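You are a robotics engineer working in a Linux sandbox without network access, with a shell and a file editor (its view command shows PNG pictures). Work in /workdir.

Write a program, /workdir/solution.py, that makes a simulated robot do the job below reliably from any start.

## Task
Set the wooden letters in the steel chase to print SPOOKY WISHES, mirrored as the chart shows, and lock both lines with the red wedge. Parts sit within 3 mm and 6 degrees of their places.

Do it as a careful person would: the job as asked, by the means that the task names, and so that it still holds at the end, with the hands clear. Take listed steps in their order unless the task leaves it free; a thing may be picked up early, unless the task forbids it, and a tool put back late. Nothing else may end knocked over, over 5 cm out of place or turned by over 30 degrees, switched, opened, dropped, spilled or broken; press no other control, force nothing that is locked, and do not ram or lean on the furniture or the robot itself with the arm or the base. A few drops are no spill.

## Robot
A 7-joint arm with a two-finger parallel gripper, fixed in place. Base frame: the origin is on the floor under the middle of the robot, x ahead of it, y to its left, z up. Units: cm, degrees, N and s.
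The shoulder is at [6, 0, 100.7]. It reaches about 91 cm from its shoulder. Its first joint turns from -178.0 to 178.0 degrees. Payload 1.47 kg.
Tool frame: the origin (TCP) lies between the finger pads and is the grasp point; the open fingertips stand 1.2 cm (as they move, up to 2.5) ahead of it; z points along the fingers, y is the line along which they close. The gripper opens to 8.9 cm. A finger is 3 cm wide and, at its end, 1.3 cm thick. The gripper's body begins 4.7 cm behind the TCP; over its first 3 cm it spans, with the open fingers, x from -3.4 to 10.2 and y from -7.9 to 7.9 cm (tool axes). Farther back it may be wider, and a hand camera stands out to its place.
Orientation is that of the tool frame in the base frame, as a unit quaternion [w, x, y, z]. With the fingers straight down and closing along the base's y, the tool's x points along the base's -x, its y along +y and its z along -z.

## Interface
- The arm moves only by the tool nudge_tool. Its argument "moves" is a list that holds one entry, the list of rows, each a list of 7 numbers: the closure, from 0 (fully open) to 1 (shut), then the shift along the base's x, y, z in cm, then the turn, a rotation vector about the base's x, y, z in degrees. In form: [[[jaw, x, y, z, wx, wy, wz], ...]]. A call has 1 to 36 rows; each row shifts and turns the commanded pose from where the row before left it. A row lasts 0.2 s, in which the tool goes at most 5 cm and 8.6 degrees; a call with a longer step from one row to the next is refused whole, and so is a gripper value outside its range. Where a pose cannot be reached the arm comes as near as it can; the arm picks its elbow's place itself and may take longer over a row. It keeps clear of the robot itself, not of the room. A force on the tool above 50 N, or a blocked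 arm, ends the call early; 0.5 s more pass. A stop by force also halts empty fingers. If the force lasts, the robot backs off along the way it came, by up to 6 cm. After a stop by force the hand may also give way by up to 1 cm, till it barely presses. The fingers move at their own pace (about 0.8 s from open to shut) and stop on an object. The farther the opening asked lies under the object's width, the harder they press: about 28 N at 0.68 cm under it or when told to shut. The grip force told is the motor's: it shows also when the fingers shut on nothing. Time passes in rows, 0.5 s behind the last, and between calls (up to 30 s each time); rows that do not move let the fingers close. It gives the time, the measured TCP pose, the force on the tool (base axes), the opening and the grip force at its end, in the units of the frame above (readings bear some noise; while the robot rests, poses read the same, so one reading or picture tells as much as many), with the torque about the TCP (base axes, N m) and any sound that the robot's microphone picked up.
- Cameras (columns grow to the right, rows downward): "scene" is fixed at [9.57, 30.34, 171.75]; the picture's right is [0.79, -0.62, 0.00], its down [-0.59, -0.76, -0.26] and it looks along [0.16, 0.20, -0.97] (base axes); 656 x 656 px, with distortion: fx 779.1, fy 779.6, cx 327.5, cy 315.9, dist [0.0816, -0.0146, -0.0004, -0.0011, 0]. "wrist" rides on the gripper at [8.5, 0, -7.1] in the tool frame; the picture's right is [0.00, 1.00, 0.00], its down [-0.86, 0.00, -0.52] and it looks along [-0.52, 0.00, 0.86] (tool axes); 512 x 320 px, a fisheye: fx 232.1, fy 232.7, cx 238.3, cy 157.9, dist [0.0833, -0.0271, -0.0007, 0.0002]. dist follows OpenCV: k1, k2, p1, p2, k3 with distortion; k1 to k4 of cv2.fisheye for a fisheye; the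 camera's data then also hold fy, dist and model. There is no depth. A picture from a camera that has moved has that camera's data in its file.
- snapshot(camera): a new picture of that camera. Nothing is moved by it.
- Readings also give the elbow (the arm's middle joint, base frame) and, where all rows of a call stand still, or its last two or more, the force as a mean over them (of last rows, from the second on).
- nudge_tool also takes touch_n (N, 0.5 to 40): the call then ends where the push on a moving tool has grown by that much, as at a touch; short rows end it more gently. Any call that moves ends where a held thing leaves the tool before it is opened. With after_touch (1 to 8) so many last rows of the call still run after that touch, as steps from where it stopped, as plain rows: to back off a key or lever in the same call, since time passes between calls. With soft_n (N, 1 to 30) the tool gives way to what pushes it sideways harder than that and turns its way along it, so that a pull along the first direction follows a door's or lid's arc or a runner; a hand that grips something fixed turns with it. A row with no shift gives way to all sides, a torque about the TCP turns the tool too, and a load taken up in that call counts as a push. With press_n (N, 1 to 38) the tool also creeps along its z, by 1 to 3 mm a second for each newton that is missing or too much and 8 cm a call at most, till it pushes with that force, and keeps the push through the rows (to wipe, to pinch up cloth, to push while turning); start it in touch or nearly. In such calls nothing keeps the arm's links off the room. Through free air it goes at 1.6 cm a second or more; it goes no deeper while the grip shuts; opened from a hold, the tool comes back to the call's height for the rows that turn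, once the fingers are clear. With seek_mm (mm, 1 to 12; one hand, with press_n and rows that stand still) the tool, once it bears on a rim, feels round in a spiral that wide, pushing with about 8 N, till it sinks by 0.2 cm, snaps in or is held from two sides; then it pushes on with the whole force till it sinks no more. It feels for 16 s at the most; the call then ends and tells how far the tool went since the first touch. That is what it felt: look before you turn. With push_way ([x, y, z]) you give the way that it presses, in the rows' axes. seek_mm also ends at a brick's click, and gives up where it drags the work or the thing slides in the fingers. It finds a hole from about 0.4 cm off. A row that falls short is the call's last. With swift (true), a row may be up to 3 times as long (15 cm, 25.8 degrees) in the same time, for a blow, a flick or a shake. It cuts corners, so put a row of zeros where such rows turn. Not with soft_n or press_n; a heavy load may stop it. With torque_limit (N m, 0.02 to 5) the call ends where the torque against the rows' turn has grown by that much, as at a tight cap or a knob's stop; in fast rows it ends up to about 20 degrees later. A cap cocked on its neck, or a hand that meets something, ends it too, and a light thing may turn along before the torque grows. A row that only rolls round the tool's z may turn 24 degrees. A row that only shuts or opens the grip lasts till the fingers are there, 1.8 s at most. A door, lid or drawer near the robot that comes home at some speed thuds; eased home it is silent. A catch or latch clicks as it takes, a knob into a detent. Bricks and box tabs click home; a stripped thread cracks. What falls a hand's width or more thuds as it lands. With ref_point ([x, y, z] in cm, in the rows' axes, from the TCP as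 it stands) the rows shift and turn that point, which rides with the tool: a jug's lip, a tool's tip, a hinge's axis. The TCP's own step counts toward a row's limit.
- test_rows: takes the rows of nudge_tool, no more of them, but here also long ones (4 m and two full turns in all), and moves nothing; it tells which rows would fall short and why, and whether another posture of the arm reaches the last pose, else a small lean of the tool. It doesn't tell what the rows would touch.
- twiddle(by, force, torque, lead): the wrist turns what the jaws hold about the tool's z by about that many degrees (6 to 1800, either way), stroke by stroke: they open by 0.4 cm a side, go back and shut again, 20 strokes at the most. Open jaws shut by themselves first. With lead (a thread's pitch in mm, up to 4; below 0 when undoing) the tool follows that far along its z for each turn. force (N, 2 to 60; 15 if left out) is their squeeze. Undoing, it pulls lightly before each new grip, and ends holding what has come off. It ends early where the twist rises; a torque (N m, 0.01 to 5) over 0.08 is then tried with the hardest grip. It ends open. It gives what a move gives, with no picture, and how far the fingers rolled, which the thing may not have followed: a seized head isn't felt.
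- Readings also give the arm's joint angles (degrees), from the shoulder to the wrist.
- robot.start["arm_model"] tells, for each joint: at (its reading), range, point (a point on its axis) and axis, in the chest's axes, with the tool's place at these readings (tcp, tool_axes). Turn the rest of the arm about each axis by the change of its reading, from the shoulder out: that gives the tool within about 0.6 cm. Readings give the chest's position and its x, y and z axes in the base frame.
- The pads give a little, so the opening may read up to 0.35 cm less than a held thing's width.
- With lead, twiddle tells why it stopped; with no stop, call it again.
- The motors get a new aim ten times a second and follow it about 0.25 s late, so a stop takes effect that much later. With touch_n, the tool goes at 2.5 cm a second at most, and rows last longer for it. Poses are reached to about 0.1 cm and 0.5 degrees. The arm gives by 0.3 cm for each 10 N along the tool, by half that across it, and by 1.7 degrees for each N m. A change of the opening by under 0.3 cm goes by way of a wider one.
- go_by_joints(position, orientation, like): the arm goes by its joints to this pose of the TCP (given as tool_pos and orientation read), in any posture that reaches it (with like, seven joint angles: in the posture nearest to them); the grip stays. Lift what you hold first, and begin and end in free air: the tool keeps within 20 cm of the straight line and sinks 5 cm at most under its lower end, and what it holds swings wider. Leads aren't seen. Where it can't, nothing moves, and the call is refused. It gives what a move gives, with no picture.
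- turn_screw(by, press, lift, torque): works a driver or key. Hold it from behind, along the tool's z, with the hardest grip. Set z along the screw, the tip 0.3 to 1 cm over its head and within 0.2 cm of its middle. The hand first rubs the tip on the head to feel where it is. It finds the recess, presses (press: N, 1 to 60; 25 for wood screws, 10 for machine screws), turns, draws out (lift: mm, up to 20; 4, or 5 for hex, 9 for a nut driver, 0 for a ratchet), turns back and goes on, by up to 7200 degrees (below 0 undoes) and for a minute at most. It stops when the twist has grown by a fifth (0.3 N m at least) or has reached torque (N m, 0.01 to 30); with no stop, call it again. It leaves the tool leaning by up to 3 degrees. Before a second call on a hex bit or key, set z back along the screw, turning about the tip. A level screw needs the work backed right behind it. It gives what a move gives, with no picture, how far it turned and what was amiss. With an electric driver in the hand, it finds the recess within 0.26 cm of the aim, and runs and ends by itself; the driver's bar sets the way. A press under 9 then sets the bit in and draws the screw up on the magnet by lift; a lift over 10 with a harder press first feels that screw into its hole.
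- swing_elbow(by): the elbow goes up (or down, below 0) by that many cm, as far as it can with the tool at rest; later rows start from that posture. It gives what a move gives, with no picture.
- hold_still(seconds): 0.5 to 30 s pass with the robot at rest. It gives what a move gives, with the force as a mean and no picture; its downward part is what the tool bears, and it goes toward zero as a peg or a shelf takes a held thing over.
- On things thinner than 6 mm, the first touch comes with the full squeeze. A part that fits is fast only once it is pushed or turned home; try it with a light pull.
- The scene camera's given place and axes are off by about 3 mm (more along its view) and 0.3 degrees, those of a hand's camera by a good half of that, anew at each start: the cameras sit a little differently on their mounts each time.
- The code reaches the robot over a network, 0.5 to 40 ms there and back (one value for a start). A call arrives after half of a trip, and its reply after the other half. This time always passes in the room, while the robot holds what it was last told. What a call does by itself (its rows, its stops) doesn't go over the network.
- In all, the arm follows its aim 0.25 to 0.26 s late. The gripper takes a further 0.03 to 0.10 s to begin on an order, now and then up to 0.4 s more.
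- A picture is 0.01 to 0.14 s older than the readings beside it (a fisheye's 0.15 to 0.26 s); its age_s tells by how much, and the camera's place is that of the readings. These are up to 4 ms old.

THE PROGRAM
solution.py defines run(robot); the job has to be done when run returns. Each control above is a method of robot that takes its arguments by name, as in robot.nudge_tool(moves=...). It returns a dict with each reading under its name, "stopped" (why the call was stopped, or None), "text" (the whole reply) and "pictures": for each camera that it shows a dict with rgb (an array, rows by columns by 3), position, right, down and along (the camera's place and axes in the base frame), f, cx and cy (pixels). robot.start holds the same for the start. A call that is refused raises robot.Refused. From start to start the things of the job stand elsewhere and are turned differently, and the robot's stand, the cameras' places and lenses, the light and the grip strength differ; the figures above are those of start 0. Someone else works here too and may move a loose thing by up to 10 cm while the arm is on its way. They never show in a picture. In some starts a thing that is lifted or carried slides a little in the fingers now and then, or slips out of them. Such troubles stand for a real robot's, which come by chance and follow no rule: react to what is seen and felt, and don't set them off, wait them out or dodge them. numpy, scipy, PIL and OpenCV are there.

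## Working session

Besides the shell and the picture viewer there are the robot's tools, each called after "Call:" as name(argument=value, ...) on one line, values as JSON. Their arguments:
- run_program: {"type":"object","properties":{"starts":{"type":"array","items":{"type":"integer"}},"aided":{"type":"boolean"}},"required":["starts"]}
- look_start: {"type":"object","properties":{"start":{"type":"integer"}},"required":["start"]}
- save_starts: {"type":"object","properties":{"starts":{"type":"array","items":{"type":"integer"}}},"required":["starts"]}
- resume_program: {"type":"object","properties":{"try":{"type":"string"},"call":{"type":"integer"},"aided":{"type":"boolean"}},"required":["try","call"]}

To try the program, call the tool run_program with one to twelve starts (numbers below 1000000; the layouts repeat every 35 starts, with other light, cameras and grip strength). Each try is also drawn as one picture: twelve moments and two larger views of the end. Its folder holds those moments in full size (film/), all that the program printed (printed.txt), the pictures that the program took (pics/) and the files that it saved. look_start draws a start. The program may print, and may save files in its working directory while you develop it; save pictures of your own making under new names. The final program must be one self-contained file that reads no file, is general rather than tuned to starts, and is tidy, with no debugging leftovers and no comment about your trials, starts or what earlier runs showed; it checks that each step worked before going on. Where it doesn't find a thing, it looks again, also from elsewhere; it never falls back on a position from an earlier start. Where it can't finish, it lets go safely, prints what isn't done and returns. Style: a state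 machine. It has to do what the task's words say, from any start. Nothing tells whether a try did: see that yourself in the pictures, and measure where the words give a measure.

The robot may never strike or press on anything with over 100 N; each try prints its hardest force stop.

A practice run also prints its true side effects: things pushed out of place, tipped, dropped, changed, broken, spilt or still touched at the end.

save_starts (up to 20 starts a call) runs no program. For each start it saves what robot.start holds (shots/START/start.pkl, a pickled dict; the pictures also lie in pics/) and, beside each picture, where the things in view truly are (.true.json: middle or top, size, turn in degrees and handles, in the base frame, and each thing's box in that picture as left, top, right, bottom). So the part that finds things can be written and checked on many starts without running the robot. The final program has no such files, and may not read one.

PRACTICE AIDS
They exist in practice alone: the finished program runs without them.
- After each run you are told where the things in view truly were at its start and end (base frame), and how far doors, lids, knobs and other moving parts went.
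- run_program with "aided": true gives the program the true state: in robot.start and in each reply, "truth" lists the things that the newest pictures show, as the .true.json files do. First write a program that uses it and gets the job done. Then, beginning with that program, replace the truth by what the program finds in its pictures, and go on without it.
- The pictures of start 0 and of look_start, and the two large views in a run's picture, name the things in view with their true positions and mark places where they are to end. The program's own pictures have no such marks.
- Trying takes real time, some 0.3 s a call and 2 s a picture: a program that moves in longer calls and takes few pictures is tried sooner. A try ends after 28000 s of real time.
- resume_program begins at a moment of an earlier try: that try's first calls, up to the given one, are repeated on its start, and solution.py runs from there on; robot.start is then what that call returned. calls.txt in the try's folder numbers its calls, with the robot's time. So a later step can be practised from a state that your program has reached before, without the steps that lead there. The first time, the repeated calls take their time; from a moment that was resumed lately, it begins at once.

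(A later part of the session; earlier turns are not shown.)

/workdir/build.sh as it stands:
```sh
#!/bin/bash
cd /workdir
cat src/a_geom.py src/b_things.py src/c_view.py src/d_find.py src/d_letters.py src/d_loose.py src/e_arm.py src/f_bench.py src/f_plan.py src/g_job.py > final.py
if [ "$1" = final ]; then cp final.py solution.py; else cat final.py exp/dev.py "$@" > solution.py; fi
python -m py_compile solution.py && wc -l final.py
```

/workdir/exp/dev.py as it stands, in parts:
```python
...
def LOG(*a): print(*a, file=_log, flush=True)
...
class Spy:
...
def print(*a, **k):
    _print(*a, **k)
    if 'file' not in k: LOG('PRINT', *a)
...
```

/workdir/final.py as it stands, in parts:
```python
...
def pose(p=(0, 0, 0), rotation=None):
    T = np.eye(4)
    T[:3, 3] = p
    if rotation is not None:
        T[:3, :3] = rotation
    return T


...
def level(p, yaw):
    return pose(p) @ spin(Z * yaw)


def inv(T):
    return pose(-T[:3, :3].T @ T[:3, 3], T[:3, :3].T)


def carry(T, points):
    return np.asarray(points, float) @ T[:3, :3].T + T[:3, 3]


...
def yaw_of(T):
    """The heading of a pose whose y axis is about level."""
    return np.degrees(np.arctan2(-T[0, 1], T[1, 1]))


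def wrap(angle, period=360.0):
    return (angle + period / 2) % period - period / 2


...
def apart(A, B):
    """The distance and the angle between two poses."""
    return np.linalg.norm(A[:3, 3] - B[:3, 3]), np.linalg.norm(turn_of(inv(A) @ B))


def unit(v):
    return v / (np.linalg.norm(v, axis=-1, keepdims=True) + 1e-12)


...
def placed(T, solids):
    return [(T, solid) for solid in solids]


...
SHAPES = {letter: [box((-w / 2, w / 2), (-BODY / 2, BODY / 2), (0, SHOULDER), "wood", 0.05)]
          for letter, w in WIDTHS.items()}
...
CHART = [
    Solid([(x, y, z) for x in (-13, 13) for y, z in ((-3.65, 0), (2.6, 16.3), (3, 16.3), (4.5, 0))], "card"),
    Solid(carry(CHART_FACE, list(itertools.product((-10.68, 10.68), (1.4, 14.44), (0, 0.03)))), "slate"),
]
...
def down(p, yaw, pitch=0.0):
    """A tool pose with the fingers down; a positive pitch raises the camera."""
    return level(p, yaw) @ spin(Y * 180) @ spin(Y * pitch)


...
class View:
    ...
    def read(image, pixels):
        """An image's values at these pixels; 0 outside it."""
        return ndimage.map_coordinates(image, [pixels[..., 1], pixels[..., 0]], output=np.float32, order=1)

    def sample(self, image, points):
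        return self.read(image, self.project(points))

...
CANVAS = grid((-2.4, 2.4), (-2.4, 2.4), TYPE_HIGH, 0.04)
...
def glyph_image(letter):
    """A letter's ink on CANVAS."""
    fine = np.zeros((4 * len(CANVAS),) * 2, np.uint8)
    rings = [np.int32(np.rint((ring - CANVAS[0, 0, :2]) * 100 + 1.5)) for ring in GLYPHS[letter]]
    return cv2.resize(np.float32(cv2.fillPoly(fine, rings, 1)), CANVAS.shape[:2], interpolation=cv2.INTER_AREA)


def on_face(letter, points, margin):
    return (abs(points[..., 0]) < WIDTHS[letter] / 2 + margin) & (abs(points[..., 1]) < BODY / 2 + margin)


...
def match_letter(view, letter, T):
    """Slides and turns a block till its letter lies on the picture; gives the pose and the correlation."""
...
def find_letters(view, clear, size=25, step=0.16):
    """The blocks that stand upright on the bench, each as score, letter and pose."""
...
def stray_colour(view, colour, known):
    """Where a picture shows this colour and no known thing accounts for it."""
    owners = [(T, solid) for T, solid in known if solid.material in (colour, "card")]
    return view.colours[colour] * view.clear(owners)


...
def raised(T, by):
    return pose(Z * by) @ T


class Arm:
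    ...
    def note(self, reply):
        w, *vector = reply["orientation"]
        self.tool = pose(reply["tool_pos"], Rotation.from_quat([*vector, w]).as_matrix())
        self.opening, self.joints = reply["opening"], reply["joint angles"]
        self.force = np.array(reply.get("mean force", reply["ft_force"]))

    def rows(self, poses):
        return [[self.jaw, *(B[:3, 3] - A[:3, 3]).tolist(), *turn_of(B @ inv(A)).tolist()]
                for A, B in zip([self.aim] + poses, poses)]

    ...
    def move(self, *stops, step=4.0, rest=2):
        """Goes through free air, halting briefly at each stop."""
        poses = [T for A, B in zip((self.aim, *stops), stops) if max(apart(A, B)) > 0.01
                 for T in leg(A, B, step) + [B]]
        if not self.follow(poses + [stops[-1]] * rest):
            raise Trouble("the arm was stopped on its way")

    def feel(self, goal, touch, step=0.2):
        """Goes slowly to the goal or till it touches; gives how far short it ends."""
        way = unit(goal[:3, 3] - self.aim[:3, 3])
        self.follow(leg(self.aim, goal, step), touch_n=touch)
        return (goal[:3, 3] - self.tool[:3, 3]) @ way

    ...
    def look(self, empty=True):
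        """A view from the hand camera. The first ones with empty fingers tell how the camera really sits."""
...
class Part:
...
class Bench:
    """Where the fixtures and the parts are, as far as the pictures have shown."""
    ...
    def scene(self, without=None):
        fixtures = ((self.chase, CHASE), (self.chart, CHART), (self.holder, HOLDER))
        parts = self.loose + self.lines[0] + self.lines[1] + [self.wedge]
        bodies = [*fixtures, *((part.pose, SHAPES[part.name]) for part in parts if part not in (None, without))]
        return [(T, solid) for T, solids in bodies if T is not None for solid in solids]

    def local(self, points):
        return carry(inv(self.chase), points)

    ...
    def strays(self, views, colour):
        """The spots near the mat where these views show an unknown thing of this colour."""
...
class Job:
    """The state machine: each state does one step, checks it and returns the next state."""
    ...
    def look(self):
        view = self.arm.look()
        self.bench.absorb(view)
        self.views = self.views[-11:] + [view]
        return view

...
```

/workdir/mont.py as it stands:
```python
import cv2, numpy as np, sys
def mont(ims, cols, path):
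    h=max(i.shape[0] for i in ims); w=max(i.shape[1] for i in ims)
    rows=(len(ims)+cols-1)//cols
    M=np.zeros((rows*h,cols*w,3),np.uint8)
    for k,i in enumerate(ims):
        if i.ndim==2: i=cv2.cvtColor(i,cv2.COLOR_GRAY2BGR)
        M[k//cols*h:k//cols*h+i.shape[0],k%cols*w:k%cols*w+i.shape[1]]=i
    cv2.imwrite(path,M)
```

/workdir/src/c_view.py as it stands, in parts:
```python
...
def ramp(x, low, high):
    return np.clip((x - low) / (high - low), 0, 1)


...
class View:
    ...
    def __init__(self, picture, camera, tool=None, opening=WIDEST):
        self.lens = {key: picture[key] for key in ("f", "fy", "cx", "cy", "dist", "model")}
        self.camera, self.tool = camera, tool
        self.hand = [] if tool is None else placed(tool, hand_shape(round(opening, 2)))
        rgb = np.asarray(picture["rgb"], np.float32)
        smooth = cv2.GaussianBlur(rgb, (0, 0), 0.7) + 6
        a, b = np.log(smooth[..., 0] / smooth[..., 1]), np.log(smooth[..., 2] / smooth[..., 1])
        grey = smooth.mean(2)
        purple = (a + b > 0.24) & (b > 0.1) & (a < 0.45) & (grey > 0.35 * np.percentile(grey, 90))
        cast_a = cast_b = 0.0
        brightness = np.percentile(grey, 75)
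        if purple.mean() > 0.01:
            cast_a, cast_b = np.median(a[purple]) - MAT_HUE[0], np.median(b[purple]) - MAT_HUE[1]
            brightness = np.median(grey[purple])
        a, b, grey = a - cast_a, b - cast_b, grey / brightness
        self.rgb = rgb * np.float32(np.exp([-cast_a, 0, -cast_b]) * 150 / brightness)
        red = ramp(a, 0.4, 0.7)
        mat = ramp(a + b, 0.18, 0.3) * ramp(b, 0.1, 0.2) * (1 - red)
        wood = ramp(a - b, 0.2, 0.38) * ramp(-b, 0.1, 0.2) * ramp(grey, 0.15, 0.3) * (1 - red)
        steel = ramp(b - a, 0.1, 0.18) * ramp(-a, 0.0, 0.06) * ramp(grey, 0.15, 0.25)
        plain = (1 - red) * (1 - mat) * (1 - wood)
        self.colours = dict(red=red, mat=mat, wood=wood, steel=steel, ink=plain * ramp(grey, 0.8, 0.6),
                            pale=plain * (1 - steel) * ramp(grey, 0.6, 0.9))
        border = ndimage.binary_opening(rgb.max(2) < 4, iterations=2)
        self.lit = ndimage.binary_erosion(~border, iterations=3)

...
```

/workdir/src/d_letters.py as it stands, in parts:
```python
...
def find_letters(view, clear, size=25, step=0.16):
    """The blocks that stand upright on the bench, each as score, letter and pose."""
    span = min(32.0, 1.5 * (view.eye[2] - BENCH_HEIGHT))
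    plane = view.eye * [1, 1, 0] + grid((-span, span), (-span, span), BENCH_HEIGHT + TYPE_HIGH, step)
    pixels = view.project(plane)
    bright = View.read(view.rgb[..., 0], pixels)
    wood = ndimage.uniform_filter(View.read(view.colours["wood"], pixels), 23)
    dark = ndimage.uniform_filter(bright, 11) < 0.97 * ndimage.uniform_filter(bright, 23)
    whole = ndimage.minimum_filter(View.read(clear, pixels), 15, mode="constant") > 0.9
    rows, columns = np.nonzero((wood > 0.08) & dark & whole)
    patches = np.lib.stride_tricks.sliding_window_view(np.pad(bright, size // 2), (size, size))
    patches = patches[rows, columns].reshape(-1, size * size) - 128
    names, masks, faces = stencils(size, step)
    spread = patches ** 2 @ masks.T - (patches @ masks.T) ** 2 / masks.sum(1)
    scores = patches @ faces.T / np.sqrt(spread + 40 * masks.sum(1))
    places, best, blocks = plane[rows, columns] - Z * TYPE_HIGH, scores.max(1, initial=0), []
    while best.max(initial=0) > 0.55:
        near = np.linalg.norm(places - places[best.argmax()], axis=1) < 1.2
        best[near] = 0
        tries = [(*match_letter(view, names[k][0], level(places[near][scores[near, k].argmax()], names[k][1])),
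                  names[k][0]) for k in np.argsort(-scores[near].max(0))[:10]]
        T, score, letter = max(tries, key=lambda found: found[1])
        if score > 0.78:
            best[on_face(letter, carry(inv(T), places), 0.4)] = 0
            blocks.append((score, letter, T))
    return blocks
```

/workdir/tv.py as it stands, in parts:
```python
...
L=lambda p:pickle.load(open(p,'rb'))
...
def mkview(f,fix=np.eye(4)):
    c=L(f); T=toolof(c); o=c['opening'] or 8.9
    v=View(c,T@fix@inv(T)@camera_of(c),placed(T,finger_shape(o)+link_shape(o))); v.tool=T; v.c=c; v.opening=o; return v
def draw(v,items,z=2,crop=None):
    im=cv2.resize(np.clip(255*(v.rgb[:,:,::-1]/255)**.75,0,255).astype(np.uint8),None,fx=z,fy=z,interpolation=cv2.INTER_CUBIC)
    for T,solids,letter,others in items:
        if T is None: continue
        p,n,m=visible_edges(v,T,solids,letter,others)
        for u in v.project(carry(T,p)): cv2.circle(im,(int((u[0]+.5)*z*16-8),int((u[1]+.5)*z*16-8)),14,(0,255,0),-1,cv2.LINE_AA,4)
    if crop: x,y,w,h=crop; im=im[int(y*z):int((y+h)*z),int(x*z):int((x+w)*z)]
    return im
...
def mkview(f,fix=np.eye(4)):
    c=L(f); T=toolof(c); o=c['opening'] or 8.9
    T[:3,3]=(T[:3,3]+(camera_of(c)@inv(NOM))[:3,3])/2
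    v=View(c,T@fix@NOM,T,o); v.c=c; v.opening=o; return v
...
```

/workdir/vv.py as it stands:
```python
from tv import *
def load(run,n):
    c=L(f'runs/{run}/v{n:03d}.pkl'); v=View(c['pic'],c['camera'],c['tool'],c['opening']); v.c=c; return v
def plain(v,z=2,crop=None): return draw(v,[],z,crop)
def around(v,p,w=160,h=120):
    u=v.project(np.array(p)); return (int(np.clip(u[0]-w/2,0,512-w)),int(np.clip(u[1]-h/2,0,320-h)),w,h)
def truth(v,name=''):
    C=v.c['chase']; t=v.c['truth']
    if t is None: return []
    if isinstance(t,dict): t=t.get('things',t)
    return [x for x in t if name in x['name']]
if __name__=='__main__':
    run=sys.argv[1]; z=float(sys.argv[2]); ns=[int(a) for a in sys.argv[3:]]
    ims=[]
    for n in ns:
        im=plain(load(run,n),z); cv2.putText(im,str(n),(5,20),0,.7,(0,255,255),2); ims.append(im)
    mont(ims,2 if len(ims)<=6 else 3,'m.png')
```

View /workdir/m.png

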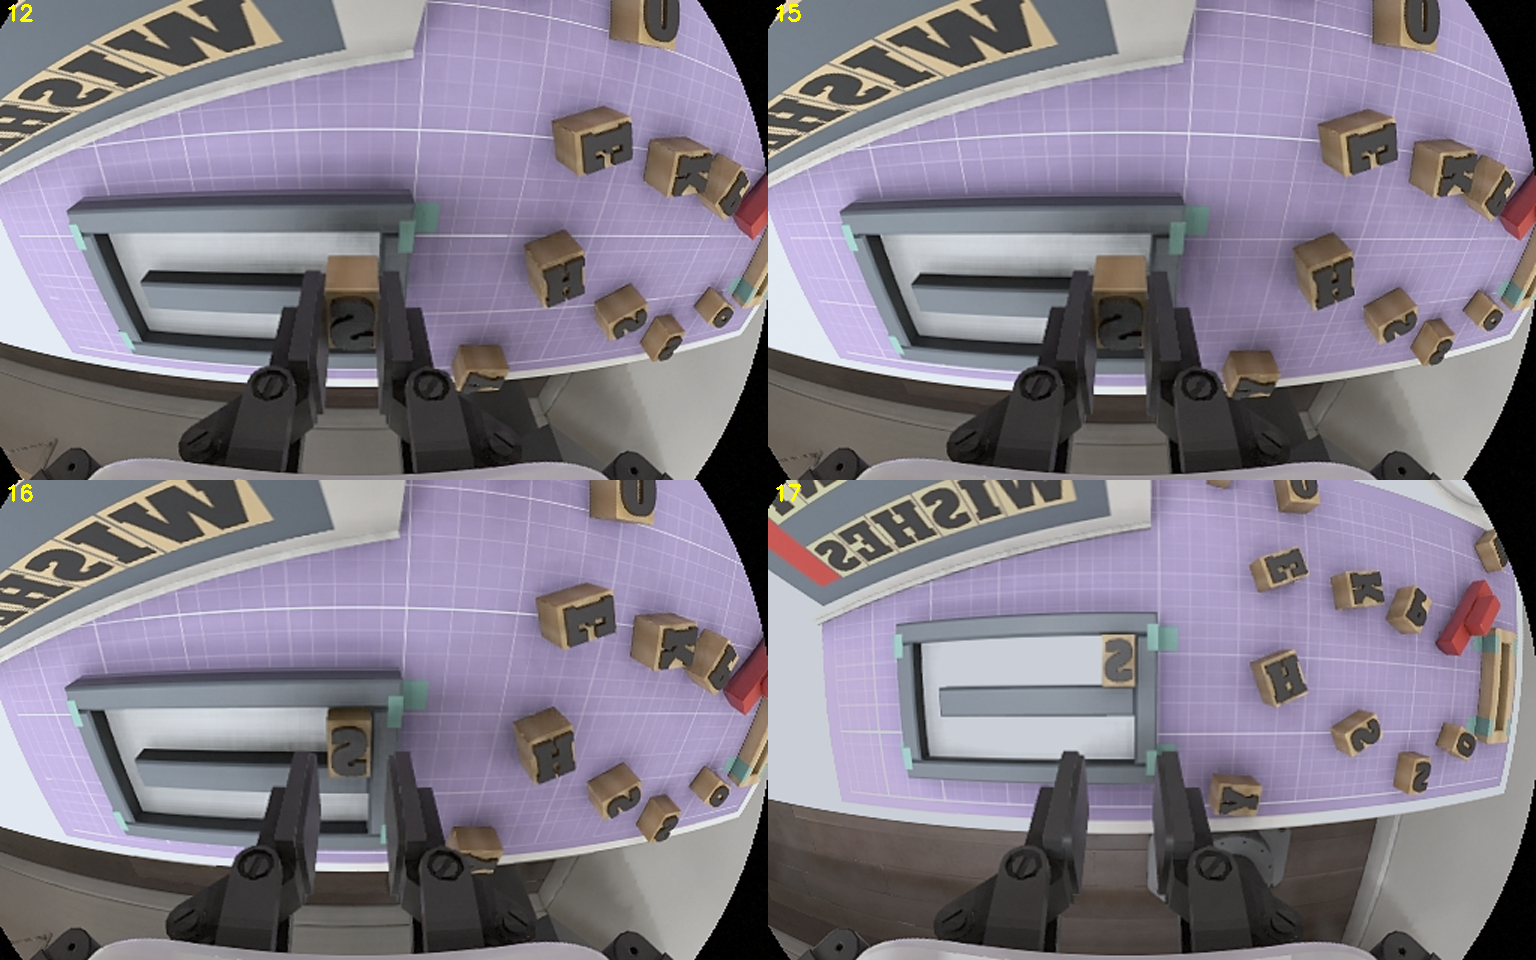

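```bash
cd /workdir && cat > t4.py <<'EOF'
from vv import *
for n in (16,17):
    v=load('011_start0',n); C=v.c['chase']; (nm,P,_),G,goal,line=v.c['plan']
    for dx in (0,-0.2):
        T,s=match_letter(v,nm,P@pose([dx,0,0])); print(n,carry(inv(C),P[:3,3]),carry(inv(C),T[:3,3]),s,apart(T,C)[1])
    pts=carry(T,CANVAS); ink=glyph_image(nm)>.9; wood=on_face(nm,CANVAS,-.05)&(glyph_image(nm)<.01)
    print([v.sample(v.rgb[...,c],pts[ink]).mean().round() for c in range(3)],[v.sample(v.rgb[...,c],pts[wood]).mean().round() for c in range(3)])
EOF
python t4.py
cat > exp/seek.py <<'EOF'

def run(robot):
    global _J
    _J = J = Job(Spy(robot)); arm = J.arm
    C = J.bench.chase = np.array(%s)
    arm.jaw = 1 - 1.0 / 8.9
    for dv in (0.0, 0.2, -0.2, 0.33, -0.33):
        seat = C @ pose([5.7, 2.35 + dv, 0.5]) @ down([0, 0, 3.62], -90)
        arm.move(raised(seat, 2.0), step=1)
        LOG('short', dv, arm.feel(raised(seat, 0.1), 3))
        if arm.tool[2, 3] - seat[2, 3] > 0.45:
            r = J.robot.nudge_tool(moves=[arm.rows([arm.aim])], press_n=8, seek_mm=4); arm.note(r); arm.aim = arm.tool
            LOG(r['text'][:500].replace('\n', ' | '))
        arm.move(raised(arm.aim, seat[2, 3] + 2.8 - arm.aim[2, 3]), step=0.6)
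        arm.look(False); LOG([x for x in J.robot.truth if x['centre'][2] > 78 and 'letter' in x['name']])
EOF
python - <<'EOF'
import pickle
C=pickle.load(open('/workdir/runs/011_start0/v013.pkl','rb'))['chase']
s=open('/workdir/exp/seek.py').read().replace('%s',str(C.round(6).tolist()),1)
open('/workdir/exp/seek.py','w').write(s)
EOF
./build.sh exp/seek.py; sed -n 38,43p runs/011_start0/calls.txt | cut -c1-150
```

```text
16 [6.27 2.35 0.5 ] [6.12 2.5  0.5 ] 0.6940563376318465 0.6654948667824538
16 [6.27 2.35 0.5 ] [6.12 2.5  0.5 ] 0.6804735565930754 0.7502124161867465
[np.float32(44.0), np.float32(43.0), np.float32(42.0)] [np.float32(77.0), np.float32(68.0), np.float32(55.0)]
17 [6.27 2.35 0.5 ] [6.14 2.36 0.5 ] 0.6931802721951261 0.6702838773722933
17 [6.27 2.35 0.5 ] [6.14 2.36 0.5 ] 0.677545605930013 0.7045493829556687
[np.float32(77.0), np.float32(74.0), np.float32(72.0)] [np.float32(144.0), np.float32(128.0), np.float32(106.0)]
1668 final.py
38 90.2 s nudge_tool
39 94.2 s nudge_tool
40 94.2 s snapshot
41 94.6 s test_rows
42 95.5 s nudge_tool
43 98.5 s nudge_tool
```

Call:
resume_program(try="011_start0", call=39, aided=true)

```text
start 0: the program ran to its end; ended at 148 s after 23 calls; force stops 0; side effects: type wishes is still touched; picture: runs/012_start0/film.png
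truly, at the start (base frame, cm): letter s block middle [32.0, 42.9, 76.2], turned 135.0 degrees; letter p block middle [39.2, 52.6, 76.2], turned 106.0 degrees; letter o block middle [37.9, 64.2, 76.2], turned -40.0 degrees; letter o block middle [37.2, 40.9, 76.2], turned -156.0 degrees; letter k block middle [36.4, 56.6, 76.2], turned 55.0 degrees; letter y block middle [21.0, 52.9, 76.2], turned 39.0 degrees; letter w block middle [53.0, 49.0, 76.2], turned 176.0 degrees; letter i block middle [35.3, 68.5, 76.2], turned 122.0 degrees; letter s block middle [22.5, 58.1, 76.2], turned 51.0 degrees; letter h block middle [28.0, 56.5, 76.2], turned 158.0 degrees; letter e block middle [32.7, 61.2, 76.2], turned 66.0 degrees; letter s block middle [30.0, 49.5, 76.2], turned 74.0 degrees; locking wedge middle [44.2, 48.1, 77.0], turned 93.0 degrees
truly, at the end (base frame, cm): letter s block middle [32.0, 42.9, 76.2], turned 135.0 degrees; letter p block middle [39.2, 52.6, 76.2], turned 106.0 degrees; letter o block middle [37.9, 64.2, 76.2], turned -40.0 degrees; letter o block middle [37.2, 40.9, 76.2], turned -156.0 degrees; letter k block middle [36.4, 56.6, 76.2], turned 55.0 degrees; letter y block middle [21.0, 52.9, 76.2], turned 39.0 degrees; letter w block middle [53.0, 49.0, 76.2], turned 176.0 degrees; letter i block middle [35.3, 68.5, 76.2], turned 122.0 degrees; letter s block middle [21.2, 64.7, 79.1], turned -45.0 degrees; letter h block middle [28.0, 56.5, 76.2], turned 158.0 degrees; letter e block middle [32.7, 61.2, 76.2], turned 66.0 degrees; letter s block middle [30.0, 49.5, 76.2], turned 74.0 degrees; locking wedge middle [44.2, 48.1, 77.0], turned 93.0 degrees; type chart middle [20.7, 79.4, 83.1], turned -35.0 degrees; pen pot middle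 [48.4, 67.5, 79.9], turned 135.0 degrees; mounted word stamp middle [38.7, 93.0, 76.1], turned 177.0 degrees
truly, parts that move: desk lamp switch slides from 0 (shut) to 2 (open) mm: -0 at the start, -0 to -0 on the way, -0 at the end
```

```bash
cd /workdir && cat $(ls -td runs/* | head -1)/log.txt | cut -c1-420
```

```text
    #1 95s n4  [5.71 2.18 6.13] yaw -90.5 tilt 180 F [0. 0. 0.] op 1.8 J [138  66  14]  
    #2 98s n10 3 [5.83 2.33 4.37] yaw -90.0 tilt 180 F [-0. -0.  2.] op 1.8 J [138  64  13]  
short 0.0 0.1505503068869382
    #3 100s n8  [5.74 2.38 6.82] yaw -90.0 tilt 180 F [-1. -0.  0.] op 1.8 J [137  67  13]  
    #4 view 1 
[{'name': 'letter s block', 'centre': [21.5, 64.3, 79.3], 'size': [1.8, 2.8, 2.3], 'yaw': -45.0, 'tilt': 1, 'foot_top_z': [78.2, 80.5]}]
    #5 102s n4  [5.65 2.66 6.05] yaw -90.1 tilt 180 F [-0. -0.  0.] op 1.8 J [137  67  13]  
    #6 103s n10 3 [5.74 2.54 5.17] yaw -90.1 tilt 180 F [ 0.  1. -1.] op 1.8 J [137  66  13] stopped in row 6: the force on the tool changed by as much as was aske 
short 0.2 0.9492964810490835
    #7 106s n1  [5.73 2.33 4.29] yaw -90.6 tilt 180 F [-0.  0.  1.] op 1.8 J [137  65  13] stopped in row 1: it sank and bears again, or is held from two sides;  
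time: 106.4 | tool_pos: [21.54, 64.33, 79.29] | orientation: [0.002, 0.926, 0.378, 0.002] | ft_force: [0.2, 0.4, 1.0] | mean force: [-0.74, -2.29, 5.13] | wrist_torque: [-0.02, 0.01, 0.0] | opening: 1.8 | grasp_force: 18.8 | joint angles: [-77.1, -58.0, 137.2, 71.5, 39.3, 64.9, 13.2] | elbow: [3.3, 26.78, 112.82] | joints allow a turn about the tool's z of: [170.0, -200.0] | the tool went since the first touch: [-0.1
    #8 108s n8  [5.64 2.5  6.78] yaw -90.6 tilt 180 F [ 0.  1. -0.] op 1.8 J [136  68  14]  
    #9 view 2 
[{'name': 'letter s block', 'centre': [21.6, 64.4, 79.4], 'size': [1.8, 2.8, 2.3], 'yaw': -46.0, 'tilt': 1, 'foot_top_z': [78.2, 80.6]}]
    #10 110s n4  [5.81 2.22 6.12] yaw -90.0 tilt 180 F [ 0.  0. -0.] op 1.8 J [136  66  12]  
    #11 113s n10 3 [5.82 2.32 4.33] yaw -90.0 tilt 180 F [-0.  1.  0.] op 1.8 J [137  65  12] stopped in row 10: the force on the tool changed by as much as was ask 
short -0.2 0.11389301290302938
    #12 115s n8  [5.7  2.23 6.96] yaw -90.0 tilt 180 F [ 0. -0. -1.] op 1.8 J [135  68  12]  
    #13 view 3 
[{'name': 'letter s block', 'centre': [21.3, 64.2, 79.5], 'size': [1.8, 2.8, 2.3], 'yaw': -45.0, 'tilt': 1, 'foot_top_z': [78.3, 80.7]}]
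    #14 116s n4  [5.63 2.58 6.11] yaw -90.0 tilt 180 F [ 0. -1.  1.] op 1.8 J [136  68  13]  
    #15 118s n10 3 [5.79 2.58 5.04] yaw -90.0 tilt 180 F [ 1. -0.  1.] op 1.8 J [136  67  13] stopped in row 7: the force on the tool changed by as much as was aske 
short 0.33 0.8204488805234678
    #16 122s n1  [5.81 2.33 4.15] yaw -90.0 tilt 180 F [ 0. -0.  1.] op 1.8 J [136  66  12] stopped in row 1: it sank and bears again, or is held from two sides;  
time: 121.8 | tool_pos: [21.6, 64.28, 79.15] | orientation: [0.002, 0.924, 0.383, 0.001] | ft_force: [0.0, -0.7, 0.7] | mean force: [-1.28, -2.44, 5.07] | wrist_torque: [0.02, 0.02, 0.0] | opening: 1.8 | grasp_force: 19.1 | joint angles: [-76.5, -58.6, 135.7, 71.6, 40.7, 65.5, 11.9] | elbow: [3.37, 27.34, 112.76] | joints allow a turn about the tool's z of: [170.0, -200.0] | the tool went since the first touch: [0.02
    #17 124s n8  [5.77 2.37 6.97] yaw -90.0 tilt 180 F [ 0. -0. -1.] op 1.8 J [134  68  12]  
    #18 view 4 
[{'name': 'letter s block', 'centre': [21.6, 64.2, 79.6], 'size': [1.8, 2.8, 2.3], 'yaw': -45.0, 'tilt': 1, 'foot_top_z': [78.4, 80.8]}]
    #19 125s n4  [5.62 2.02 6.11] yaw -90.0 tilt 180 F [-1.  1. -1.] op 1.8 J [134  67  12]  
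    #20 128s n10 3 [5.68 2.21 5.15] yaw -90.0 tilt 180 F [-0.  2.  1.] op 1.8 J [135  66  12] stopped in row 8: the force on the tool changed by as much as was aske 
short -0.33 0.9302618496619367
    #21 146s n1  [5.58 2.38 4.23] yaw -90.2 tilt 180 F [ 6. -5.  8.] op 1.8 J [133  67  11]  
time: 145.7 | tool_pos: [21.47, 64.47, 79.23] | orientation: [0.001, 0.924, 0.381, 0.0] | ft_force: [0.4, -8.1, 8.1] | mean force: [0.71, 0.25, 7.56] | wrist_torque: [-0.17, -0.08, -0.04] | opening: 1.8 | grasp_force: 18.3 | joint angles: [-75.5, -60.0, 133.4, 70.5, 43.3, 66.8, 11.4] | elbow: [2.83, 27.2, 112.1] | joints allow a turn about the tool's z of: [170.0, -200.0] | the tool went since the first touch: [-0.07
    #22 148s n8  [5.19 2.34 6.51] yaw -90.2 tilt 180 F [ 1. -0. -0.] op 1.8 J [132  70  12]  
    #23 view 5 
[{'name': 'letter s block', 'centre': [21.2, 64.7, 79.1], 'size': [1.8, 2.8, 2.3], 'yaw': -45.0, 'tilt': 0, 'foot_top_z': [77.9, 80.3]}]
```

```bash
cd /workdir && grep -v '^    #' runs/011_start0/log.txt | sed -n 38,110p | cut -c1-150 | awk 'NR<50'; grep -c . runs/011_start0/log.txt; rm -rf runs/011_start0/pics; df -h /workdir | tail -1
```

```text
CHOOSE S
  plan S [6.27 2.35 0.5 ] yaw 0.0 tilt 0 | G [-0.   -0.06  3.56] yaw -90.1 tilt 2.7 op 0.0 | goal [5.67 2.17 0.5 ] yaw 0.1 tilt 0 True cpu 0.0
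SEARCH S
  loose W[39. 14.]0/0.82 Y[14. -6.]0/0.83 P[27.  7.]0/0.84 S[28. -5.]0/0.82 O[17. 14.]0/0.82 O[33. -3.]0/0.82 wedge[33.  7.]0/0.00 I[12. 15.]0/0.79 K[
CHOOSE S
  plan S [22.19 -2.1  -0.  ] yaw 120.3 tilt 0 | G [0.   0.   3.62] yaw -90.0 tilt 0.0 op 3.2 | goal [5.74 2.35 0.5 ] yaw 0.0 tilt 0 True cpu 0.2
APPROACH S
  plan S [22.18 -2.18 -0.  ] yaw 119.5 tilt 0 | G [0.   0.   3.62] yaw -90.0 tilt 0.0 op 3.2 | goal [5.74 2.35 0.5 ] yaw 0.0 tilt 0 True cpu 1.3
GRASP S
BRING S
ALIGN S
      find_held 0.65 moved [-0.   -0.15  0.1 ] [-2.09 -0.   -0.06]
  plan S [5.71 2.23 3.4 ] yaw -0.4 tilt 2 | G [0.   0.02 3.52] yaw -89.9 tilt 2.1 op 0.0 | goal [5.74 2.35 0.5 ] yaw 0.0 tilt 0 True cpu 0.3
INSERT S
ALIGN S
      find_held 0.66 moved [-0.01 -0.04 -0.04] [-0.62  0.   -0.05]
  plan S [5.63 2.31 3.21] yaw -0.5 tilt 0 | G [0.01 0.02 3.56] yaw -89.9 tilt 2.7 op 0.0 | goal [5.74 2.35 0.5 ] yaw 0.0 tilt 0 True cpu 0.2
INSERT S
ALIGN S
      find_held 0.66 moved [ 0.   -0.02 -0.  ] [-0.34  0.   -0.06]
  plan S [5.74 2.46 3.39] yaw 0.4 tilt 0 | G [0.01 0.02 3.56] yaw -89.8 tilt 3.1 op 0.0 | goal [5.74 2.35 0.5 ] yaw 0.0 tilt 0 True cpu 0.2
INSERT S
ALIGN S
      find_held 0.65 moved [-0.   -0.01  0.01] [-0.28 -0.    0.06]
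  plan S [5.72 2.42 3.33] yaw 0.0 tilt 0 | G [0.01 0.01 3.55] yaw -89.9 tilt 3.3 op 0.0 | goal [5.74 2.35 0.5 ] yaw 0.0 tilt 0 True cpu 0.2
INSERT S
ALIGN S
      find_held 0.64 moved [-0.   -0.03 -0.02] [-0.31  0.   -0.02]
  plan S [5.71 2.25 3.31] yaw -0.0 tilt 1 | G [0.01 0.02 3.58] yaw -89.9 tilt 3.6 op 0.0 | goal [5.74 2.35 0.5 ] yaw 0.0 tilt 0 True cpu 0.2
INSERT S
ALIGN S
      find_held 0.66 moved [0.   0.01 0.01] [-0.09  0.   -0.01]
  plan S [5.71 2.51 3.4 ] yaw -0.1 tilt 0 | G [0.01 0.01 3.56] yaw -89.8 tilt 3.7 op 0.0 | goal [5.74 2.35 0.5 ] yaw 0.0 tilt 0 True cpu 0.2
INSERT S
ALIGN S
      find_held 0.64 moved [0.   0.02 0.03] [-0.13  0.   -0.06]
  plan S [5.64 2.18 3.39] yaw -0.3 tilt 0 | G [ 0.   -0.01  3.53] yaw -89.8 tilt 3.9 op 0.0 | goal [20.5 -4.   0. ] yaw 21.6 tilt 0 False cpu 0.2
BRING S
ALIGN S
      find_held 0.75 moved [-0.   -0.01  0.01] [-0.16  0.01 -0.2 ]
  plan S [20.65 -3.91  2.91] yaw 21.3 tilt 1 | G [ 0.01 -0.02  3.53] yaw -89.6 tilt 4.0 op 0.0 | goal [20.5 -4.   0. ] yaw 21.6 tilt 0 False cpu 0.2
SET_DOWN S
RELEASE S
CHOOSE S
  plan S [20.47 -4.18  0.  ] yaw 21.6 tilt 0 | G [0.   0.   3.62] yaw -90.0 tilt 0.0 op 3.2 | goal [5.74 2.35 0.5 ] yaw 0.0 tilt 0 True cpu 0.2
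APPROACH S
  plan S [20.46 -4.12  0.  ] yaw 22.4 tilt 0 | G [0.   0.   3.62] yaw -90.0 tilt 0.0 op 3.2 | goal [5.74 2.35 0.5 ] yaw 0.0 tilt 0 True cpu 2.3
GRASP S
BRING S
2684
/dev/vda        252G  2.0G   80G   3% /
```

```bash
cd /workdir && cat >> vv.py <<'EOF'
def bench_of(v):
    b=Bench(); c=v.c; b.chase,b.chart,b.holder=c['chase'],c['chart'],c['holder']
    b.loose=[Part(*q) for q in c['loose']]; b.lines=tuple([Part(*q) for q in l] for l in c['lines']); return b
EOF
cat > t4.py <<'EOF'
from vv import *
ims=[]
for n in (18,20,21,26,27,29):
    v=load('011_start0',n); b=bench_of(load('011_start0',n+1))
    sp=b.strays([v],'wood'); print(n,[b.local(p)[:2].round(0) for p in sp], b.holder is not None)
    im=plain(v,1.4); m=cv2.resize(stray_colour(v,'wood',b.scene()),None,fx=1.4,fy=1.4)
    im[m>.5]=(0,255,0); ims.append(im)
mont(ims,2,'m.png')
EOF
python t4.py
```

```text
18 [] True
20 [] True
21 [] True
26 [array([6., 2.])] True
27 [array([6., 2.])] True
29 [] True
```

View /workdir/m.png

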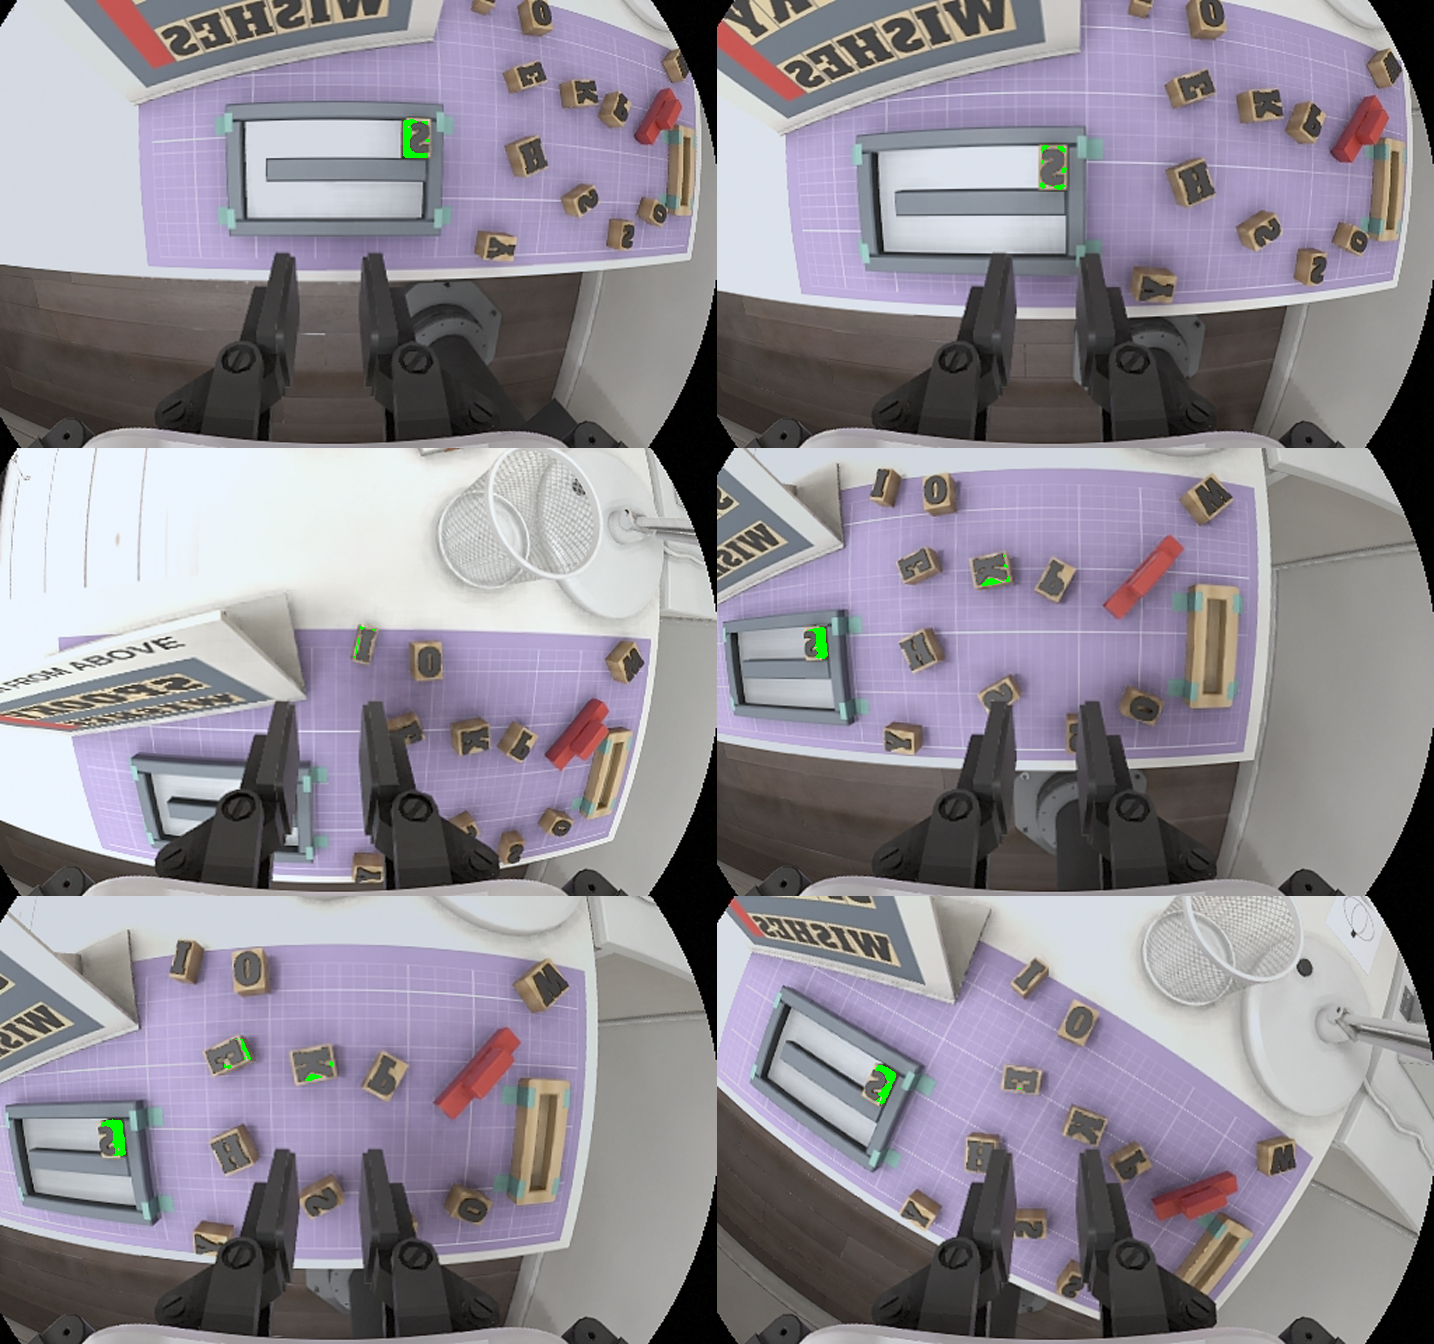

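```bash
cd /workdir && cat t2.py | head -30; ls runs/010_start1 | head -20
```

```text
from tv import *
import os
if not os.path.exists('fix010.pkl'):
    res={}
    for s in [1,3,4,5,15,19,20,22,25,26,29,32]:
        c=L(f'shots/{s}/start.pkl')['pictures']['scene']; mat=find_mat([View(c,camera_of(c))])
        vs=[mkview(f'runs/010_start{s}/{n}.pkl') for n in ('s0','s1','s2')]
        C=find_chase(vs,mat); K=find_chart(vs,C); res[s]=(C,K,mat)
    pickle.dump(res,open('fix010.pkl','wb'))
res=L('fix010.pkl')
def truth(s): return [(x['name'].split()[1].upper(),np.array(x['centre']),x['yaw']) for x in json.load(open(f'shots/{s}/pics/000_scene.true.json'))['things'] if 'letter' in x['name']]
FP=[];TP=[]
if __name__=='__main__':
  for s,(C,K,mat) in res.items():
    tr=truth(s); out=[]; t0=time.time(); good=[];bad=[];fp=[];seen=set();mar=[];sflip=[]
    for n in ('s0','s1','s2','t0','t1','t2'):
        v=mkview(f'runs/010_start{s}/{n}.pkl')
        for rd in find_letters(v,v.clear(placed(K,CHART) if K is not None else ())):
            sc,l,T=rd[0]; w=[np.degrees(np.arccos(unit(v.eye-T[:3,3])[2])),np.linalg.norm(v.eye-T[:3,3])]
            d=[np.linalg.norm(T[:2,3]-t[1][:2]) for t in tr]; k=np.argmin(d)
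            if d[k]>1.2: FP.append([sc,*w]); fp.append((n,l,round(sc,2),carry(inv(C),T[:3,3])[:2].round())); continue
            dy=wrap(yaw_of(T)-tr[k][2],180 if l in 'SOIH' else 360)
            if l==tr[k][0] and abs(dy)<12:
                TP.append([sc,*w]); good.append((sc,d[k],abs(dy))); seen.add(k); mar.append(sc-max([r[0] for r in rd if r[1]!=l],default=0))
                if l=='S': sflip.append(abs(wrap(yaw_of(T)-tr[k][2]))<90)
            else: print('  bad',n,tr[k][0],l,np.round([sc,dy,*w],2)); bad.append((n,tr[k][0],l,round(sc,2),round(dy)))
    g=np.array(good); print(s,len(seen),len(g),'sc %.2f/%.2f d %.2f/%.2f yaw %.1f/%.1f mar %.2f'%(np.median(g[:,0]),g[:,0].min(),np.median(g[:,1]),g[:,1].max(),np.median(g[:,2]),g[:,2].max(),min(mar)),'S',sum(sflip),len(sflip),'bad',len(bad),max([b[3] for b in bad],default=0),'fp',len(fp),sorted([float(f[2]) for f in fp])[-3:],round(time.time()-t0,1))
  np.set_printoptions(suppress=True,linewidth=150)
  pickle.dump((TP,FP),open('tp.pkl','wb'))
  for A in (TP,FP): print(np.percentile(A,[0,1,10,50,90,99,100],axis=0).round(2))
calls.txt
film
film.png
pics
printed.txt
s0.pkl
s1.pkl
s2.pkl
solution.py
t0.pkl
t1.pkl
t2.pkl
```

```bash
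cd /workdir && cat > t2.py <<'EOF'
from tv import *
W=L('world010.pkl'); M=L('mount010.pkl')
def truth(s): return [(x['name'].split()[1].upper(),np.array(x['centre']),x['yaw']) for x in json.load(open(f'shots/{s}/pics/000_scene.true.json'))['things'] if 'letter' in x['name']]
def views(s):
    m=M[s]; m=m if np.shape(m)==(4,4) else pose(m)
    return [mkview(f'runs/010_start{s}/{n}.pkl',m) for n in ('s0','s1','s2','t0','t1','t2')]
if __name__=='__main__':
  rows=[]
  for s,(C,K,H,_) in W.items():
    tr=truth(s); bad=[];fp=[];seen=set();n=0;miss=[]
    for v in views(s):
        clear=v.clear(placed(K,CHART)); got=set()
        for sc,l,T in find_letters(v,clear):
            d=[np.linalg.norm(T[:2,3]-t[1][:2]) for t in tr]; k=np.argmin(d)
            if d[k]>1.2: fp.append((l,round(sc,2),*carry(inv(C),T[:3,3])[:2].round().tolist())); continue
            if l==tr[k][0] and abs(wrap(yaw_of(T)-tr[k][2],180 if l in 'SOIH' else 360))<12: seen.add(k); got.add(k); n+=1
            else: bad.append((tr[k][0],l,round(sc,2)))
        for k,(l,c,yaw) in enumerate(tr):
            T=level([*c[:2],75],yaw); off=v.eye-c
            if v.sample(clear,carry(T,CANVAS[::20,::20])).min()>.9 and np.linalg.norm(off)<36 and unit(off)[2]>.55:
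                T2,sc=match_letter(v,l,T); pts=carry(T2,CANVAS); ink=ndimage.binary_erosion(glyph_image(l)>.9,iterations=3); wood=ndimage.binary_erosion(on_face(l,CANVAS,0)&(glyph_image(l)<.01),iterations=2)
                rows.append([s,k in got,np.degrees(np.arccos(unit(off)[2])),np.linalg.norm(off),sc,*[v.sample(v.rgb[...,c],pts[ink]).mean() for c in range(3)],*[v.sample(v.rgb[...,c],pts[wood]).mean() for c in range(3)],v.sample(v.colours['wood'],pts[wood]).mean()])
                if k not in got: miss.append('%s%.0f/%.0f/%.2f'%(l,*rows[-1][2:5]))
    print(s,len(seen),n,'bad',bad,'fp',fp,'miss',*miss)
  R=np.array(rows)
  for a in range(0,60,10):
    r=R[(R[:,2]>=a)&(R[:,2]<a+10)]; print(a,len(r),r[:,1].mean().round(2),np.median(r[:,4:],0),np.percentile(r[:,-1],10).round(2))
EOF
python t2.py
```

```text
1 12 55 bad [] fp [] miss O12/34/0.00 I14/34/0.00 H9/33/0.83 E8/33/0.94 W6/33/0.95 K17/29/0.77 I15/28/0.84 H14/28/0.00 E4/28/0.94
3 12 47 bad [('O', 'O', 0.85), ('O', 'S', 0.81)] fp [] miss E9/33/0.90 W4/33/0.92 I9/33/0.92 S17/34/0.82 E17/34/0.94 I12/28/0.84 S17/28/0.82 E13/28/0.93
4 12 54 bad [] fp [] miss O7/33/0.66 I10/33/0.91 H17/34/0.88 H10/33/0.92 S5/33/0.91 S9/28/0.89 O12/28/0.76 I10/28/0.87
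5 12 53 bad [('S', 'Y', 0.84), ('S', 'Y', 0.82)] fp [] miss H16/34/0.93 S16/34/0.89 S10/33/0.95
15 12 52 bad [('E', 'I', 0.82), ('O', 'O', 0.95)] fp [] miss P9/33/0.86 K14/34/0.84 I16/34/0.91 S10/33/0.83 S9/28/0.92 P15/28/0.83 K14/28/0.90
19 12 54 bad [('O', 'O', 0.9)] fp [] miss O6/33/0.83 I10/33/0.82 H14/34/0.90 E4/33/0.86 S6/33/0.88 E1/27/0.90 S11/28/0.87 I14/28/0.00
20 12 53 bad [] fp [] miss E6/33/0.93 W7/33/0.86 S4/33/0.94 H9/33/0.90 E21/35/0.89 S1/27/0.90 H13/28/0.89 E4/27/0.95 S14/28/0.86
22 12 55 bad [('H', 'I', 0.8)] fp [] miss E8/33/0.88 K14/34/0.88 W5/33/0.88 I19/35/0.85 S14/34/0.87 I23/30/0.83 E12/28/0.84
25 12 52 bad [('O', 'O', 0.83)] fp [] miss S3/33/0.91 O9/33/0.63 E11/33/0.82 O6/33/0.86 S8/33/0.91 S6/27/0.87 S4/27/0.81 O26/30/0.76 O16/28/0.00 E14/28/0.82
26 12 53 bad [('S', 'P', 0.83)] fp [] miss K6/33/0.87 S6/33/0.87 H12/34/0.93 S15/34/0.92 W2/33/0.93 H12/34/0.86 S18/29/0.89 H19/29/0.92 K3/27/0.90 S11/28/0.89
29 12 54 bad [] fp [] miss P4/32/0.91 K14/33/0.83 I11/33/0.90 H15/33/0.86 H10/33/0.93 E12/33/0.94 S15/28/0.93 H11/27/0.94 P10/27/0.83 I12/27/0.00
32 12 53 bad [] fp [] miss P10/33/0.89 O14/34/0.86 S7/33/0.85 H6/33/0.91 I8/33/0.85 I10/28/0.83 O15/28/0.81 S6/28/0.88 H11/28/0.89 E19/29/0.89
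0 59 0.24 [  0.9   68.15  65.17  61.84 145.93 128.71 111.11   0.25] 0.07
10 186 0.73 [  0.91  61.56  57.84  54.3  145.07 127.41 109.7    0.41] 0.17
20 111 0.97 [  0.94  52.69  48.18  44.5  146.68 128.01 108.8    0.48] 0.24
30 66 1.0 [  0.96  48.81  43.45  40.88 137.73 121.49 109.72   0.45] 0.29
40 3 1.0 [  0.97  46.89  41.94  38.84 131.85 113.72 104.51   0.43] 0.3/workdir/t2.py:27: RuntimeWarning: Mean of empty slice.
  r=R[(R[:,2]>=a)&(R[:,2]<a+10)]; print(a,len(r),r[:,1].mean().round(2),np.median(r[:,4:],0),np.percentile(r[:,-1],10).round(2))
numpy/_core/_methods.py:144: RuntimeWarning: invalid value encountered in scalar divide
  ret = ret.dtype.type(ret / rcount)
numpy/_core/fromnumeric.py:3860: RuntimeWarning: Mean of empty slice.
  return _methods._mean(a, axis=axis, dtype=dtype,
numpy/_core/_methods.py:136: RuntimeWarning: invalid value encountered in divide
  ret = um.true_divide(
Traceback (most recent call last):
  File "/workdir/t2.py", line 27, in <module>
    r=R[(R[:,2]>=a)&(R[:,2]<a+10)]; print(a,len(r),r[:,1].mean().round(2),np.median(r[:,4:],0),np.percentile(r[:,-1],10).round(2))
                                                                                               ~~~~~~~~~~~~~^^^^^^^^^^^^
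IndexError: index -1 is out of bounds for axis 0 with size 0
```

```bash
cd /workdir && python - <<'EOF'
import re
s=open('src/c_view.py').read()
s=s.replace("wood = ramp(a - b, 0.2, 0.38) * ramp(-b, 0.1, 0.2) * ramp(grey, 0.15, 0.3) * (1 - red)",
 "wood = ramp(a - b + 0.08 * np.minimum(grey, 1), 0.23, 0.36) * ramp(-b, 0.04, 0.12) * ramp(grey, 0.15, 0.3) * (1 - red)")
open('src/c_view.py','w').write(s)
s=open('src/d_letters.py').read()
s=s.replace("(wood > 0.08)","(wood > 0.04)")
open('src/d_letters.py','w').write(s)
s=open('t2.py').read().replace("range(0,60,10)","range(0,50,10)").replace("bad.append((tr[k][0],l,round(sc,2)))","bad.append((tr[k][0],l,round(sc,2))); ims.append(draw(v,[(T,SHAPES[l],l,())],4,around(v,T[:3,3],70,70)))").replace("from tv import *","from vv import *\nims=[]")+"\n  mont(ims,5,'m.png')\n"
open('t2.py','w').write(s)
EOF
time python t2.py
```

```text
1 12 61 bad [('H', 'K', 0.84)] fp [] miss O12/34/0.00 K17/29/0.77 H14/28/0.00
3 12 56 bad [('O', 'O', 0.85), ('O', 'S', 0.81)] fp [] miss
4 12 60 bad [] fp [] miss O7/33/0.66 O12/28/0.76
5 12 56 bad [('S', 'Y', 0.84), ('S', 'Y', 0.82)] fp [] miss
15 12 59 bad [('E', 'I', 0.82), ('O', 'O', 0.95)] fp [] miss
19 12 60 bad [('O', 'O', 0.9)] fp [] miss I10/33/0.82 I14/28/0.00
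20 12 62 bad [] fp [] miss
22 12 62 bad [('H', 'I', 0.8)] fp [] miss
25 12 58 bad [('O', 'O', 0.83)] fp [] miss O9/33/0.63 E11/33/0.82 O26/30/0.76 O16/28/0.00
26 12 63 bad [('S', 'P', 0.83)] fp [] miss
29 12 64 bad [] fp [] miss I12/27/0.00
32 12 63 bad [] fp [] miss
0 59 0.95 [  0.9   68.15  65.17  61.84 145.93 128.71 111.11   0.58] 0.27
10 186 0.96 [  0.91  61.56  57.84  54.3  145.07 127.41 109.7    0.65] 0.42
20 111 0.99 [  0.94  52.69  48.18  44.5  146.68 128.01 108.8    0.65] 0.43
30 66 1.0 [  0.96  48.81  43.45  40.88 137.73 121.49 109.72   0.58] 0.44
40 3 1.0 [  0.97  46.89  41.94  38.84 131.85 113.72 104.51   0.56] 0.41
real	3m42.317s
user	4m27.663s
sys	0m12.575s
```

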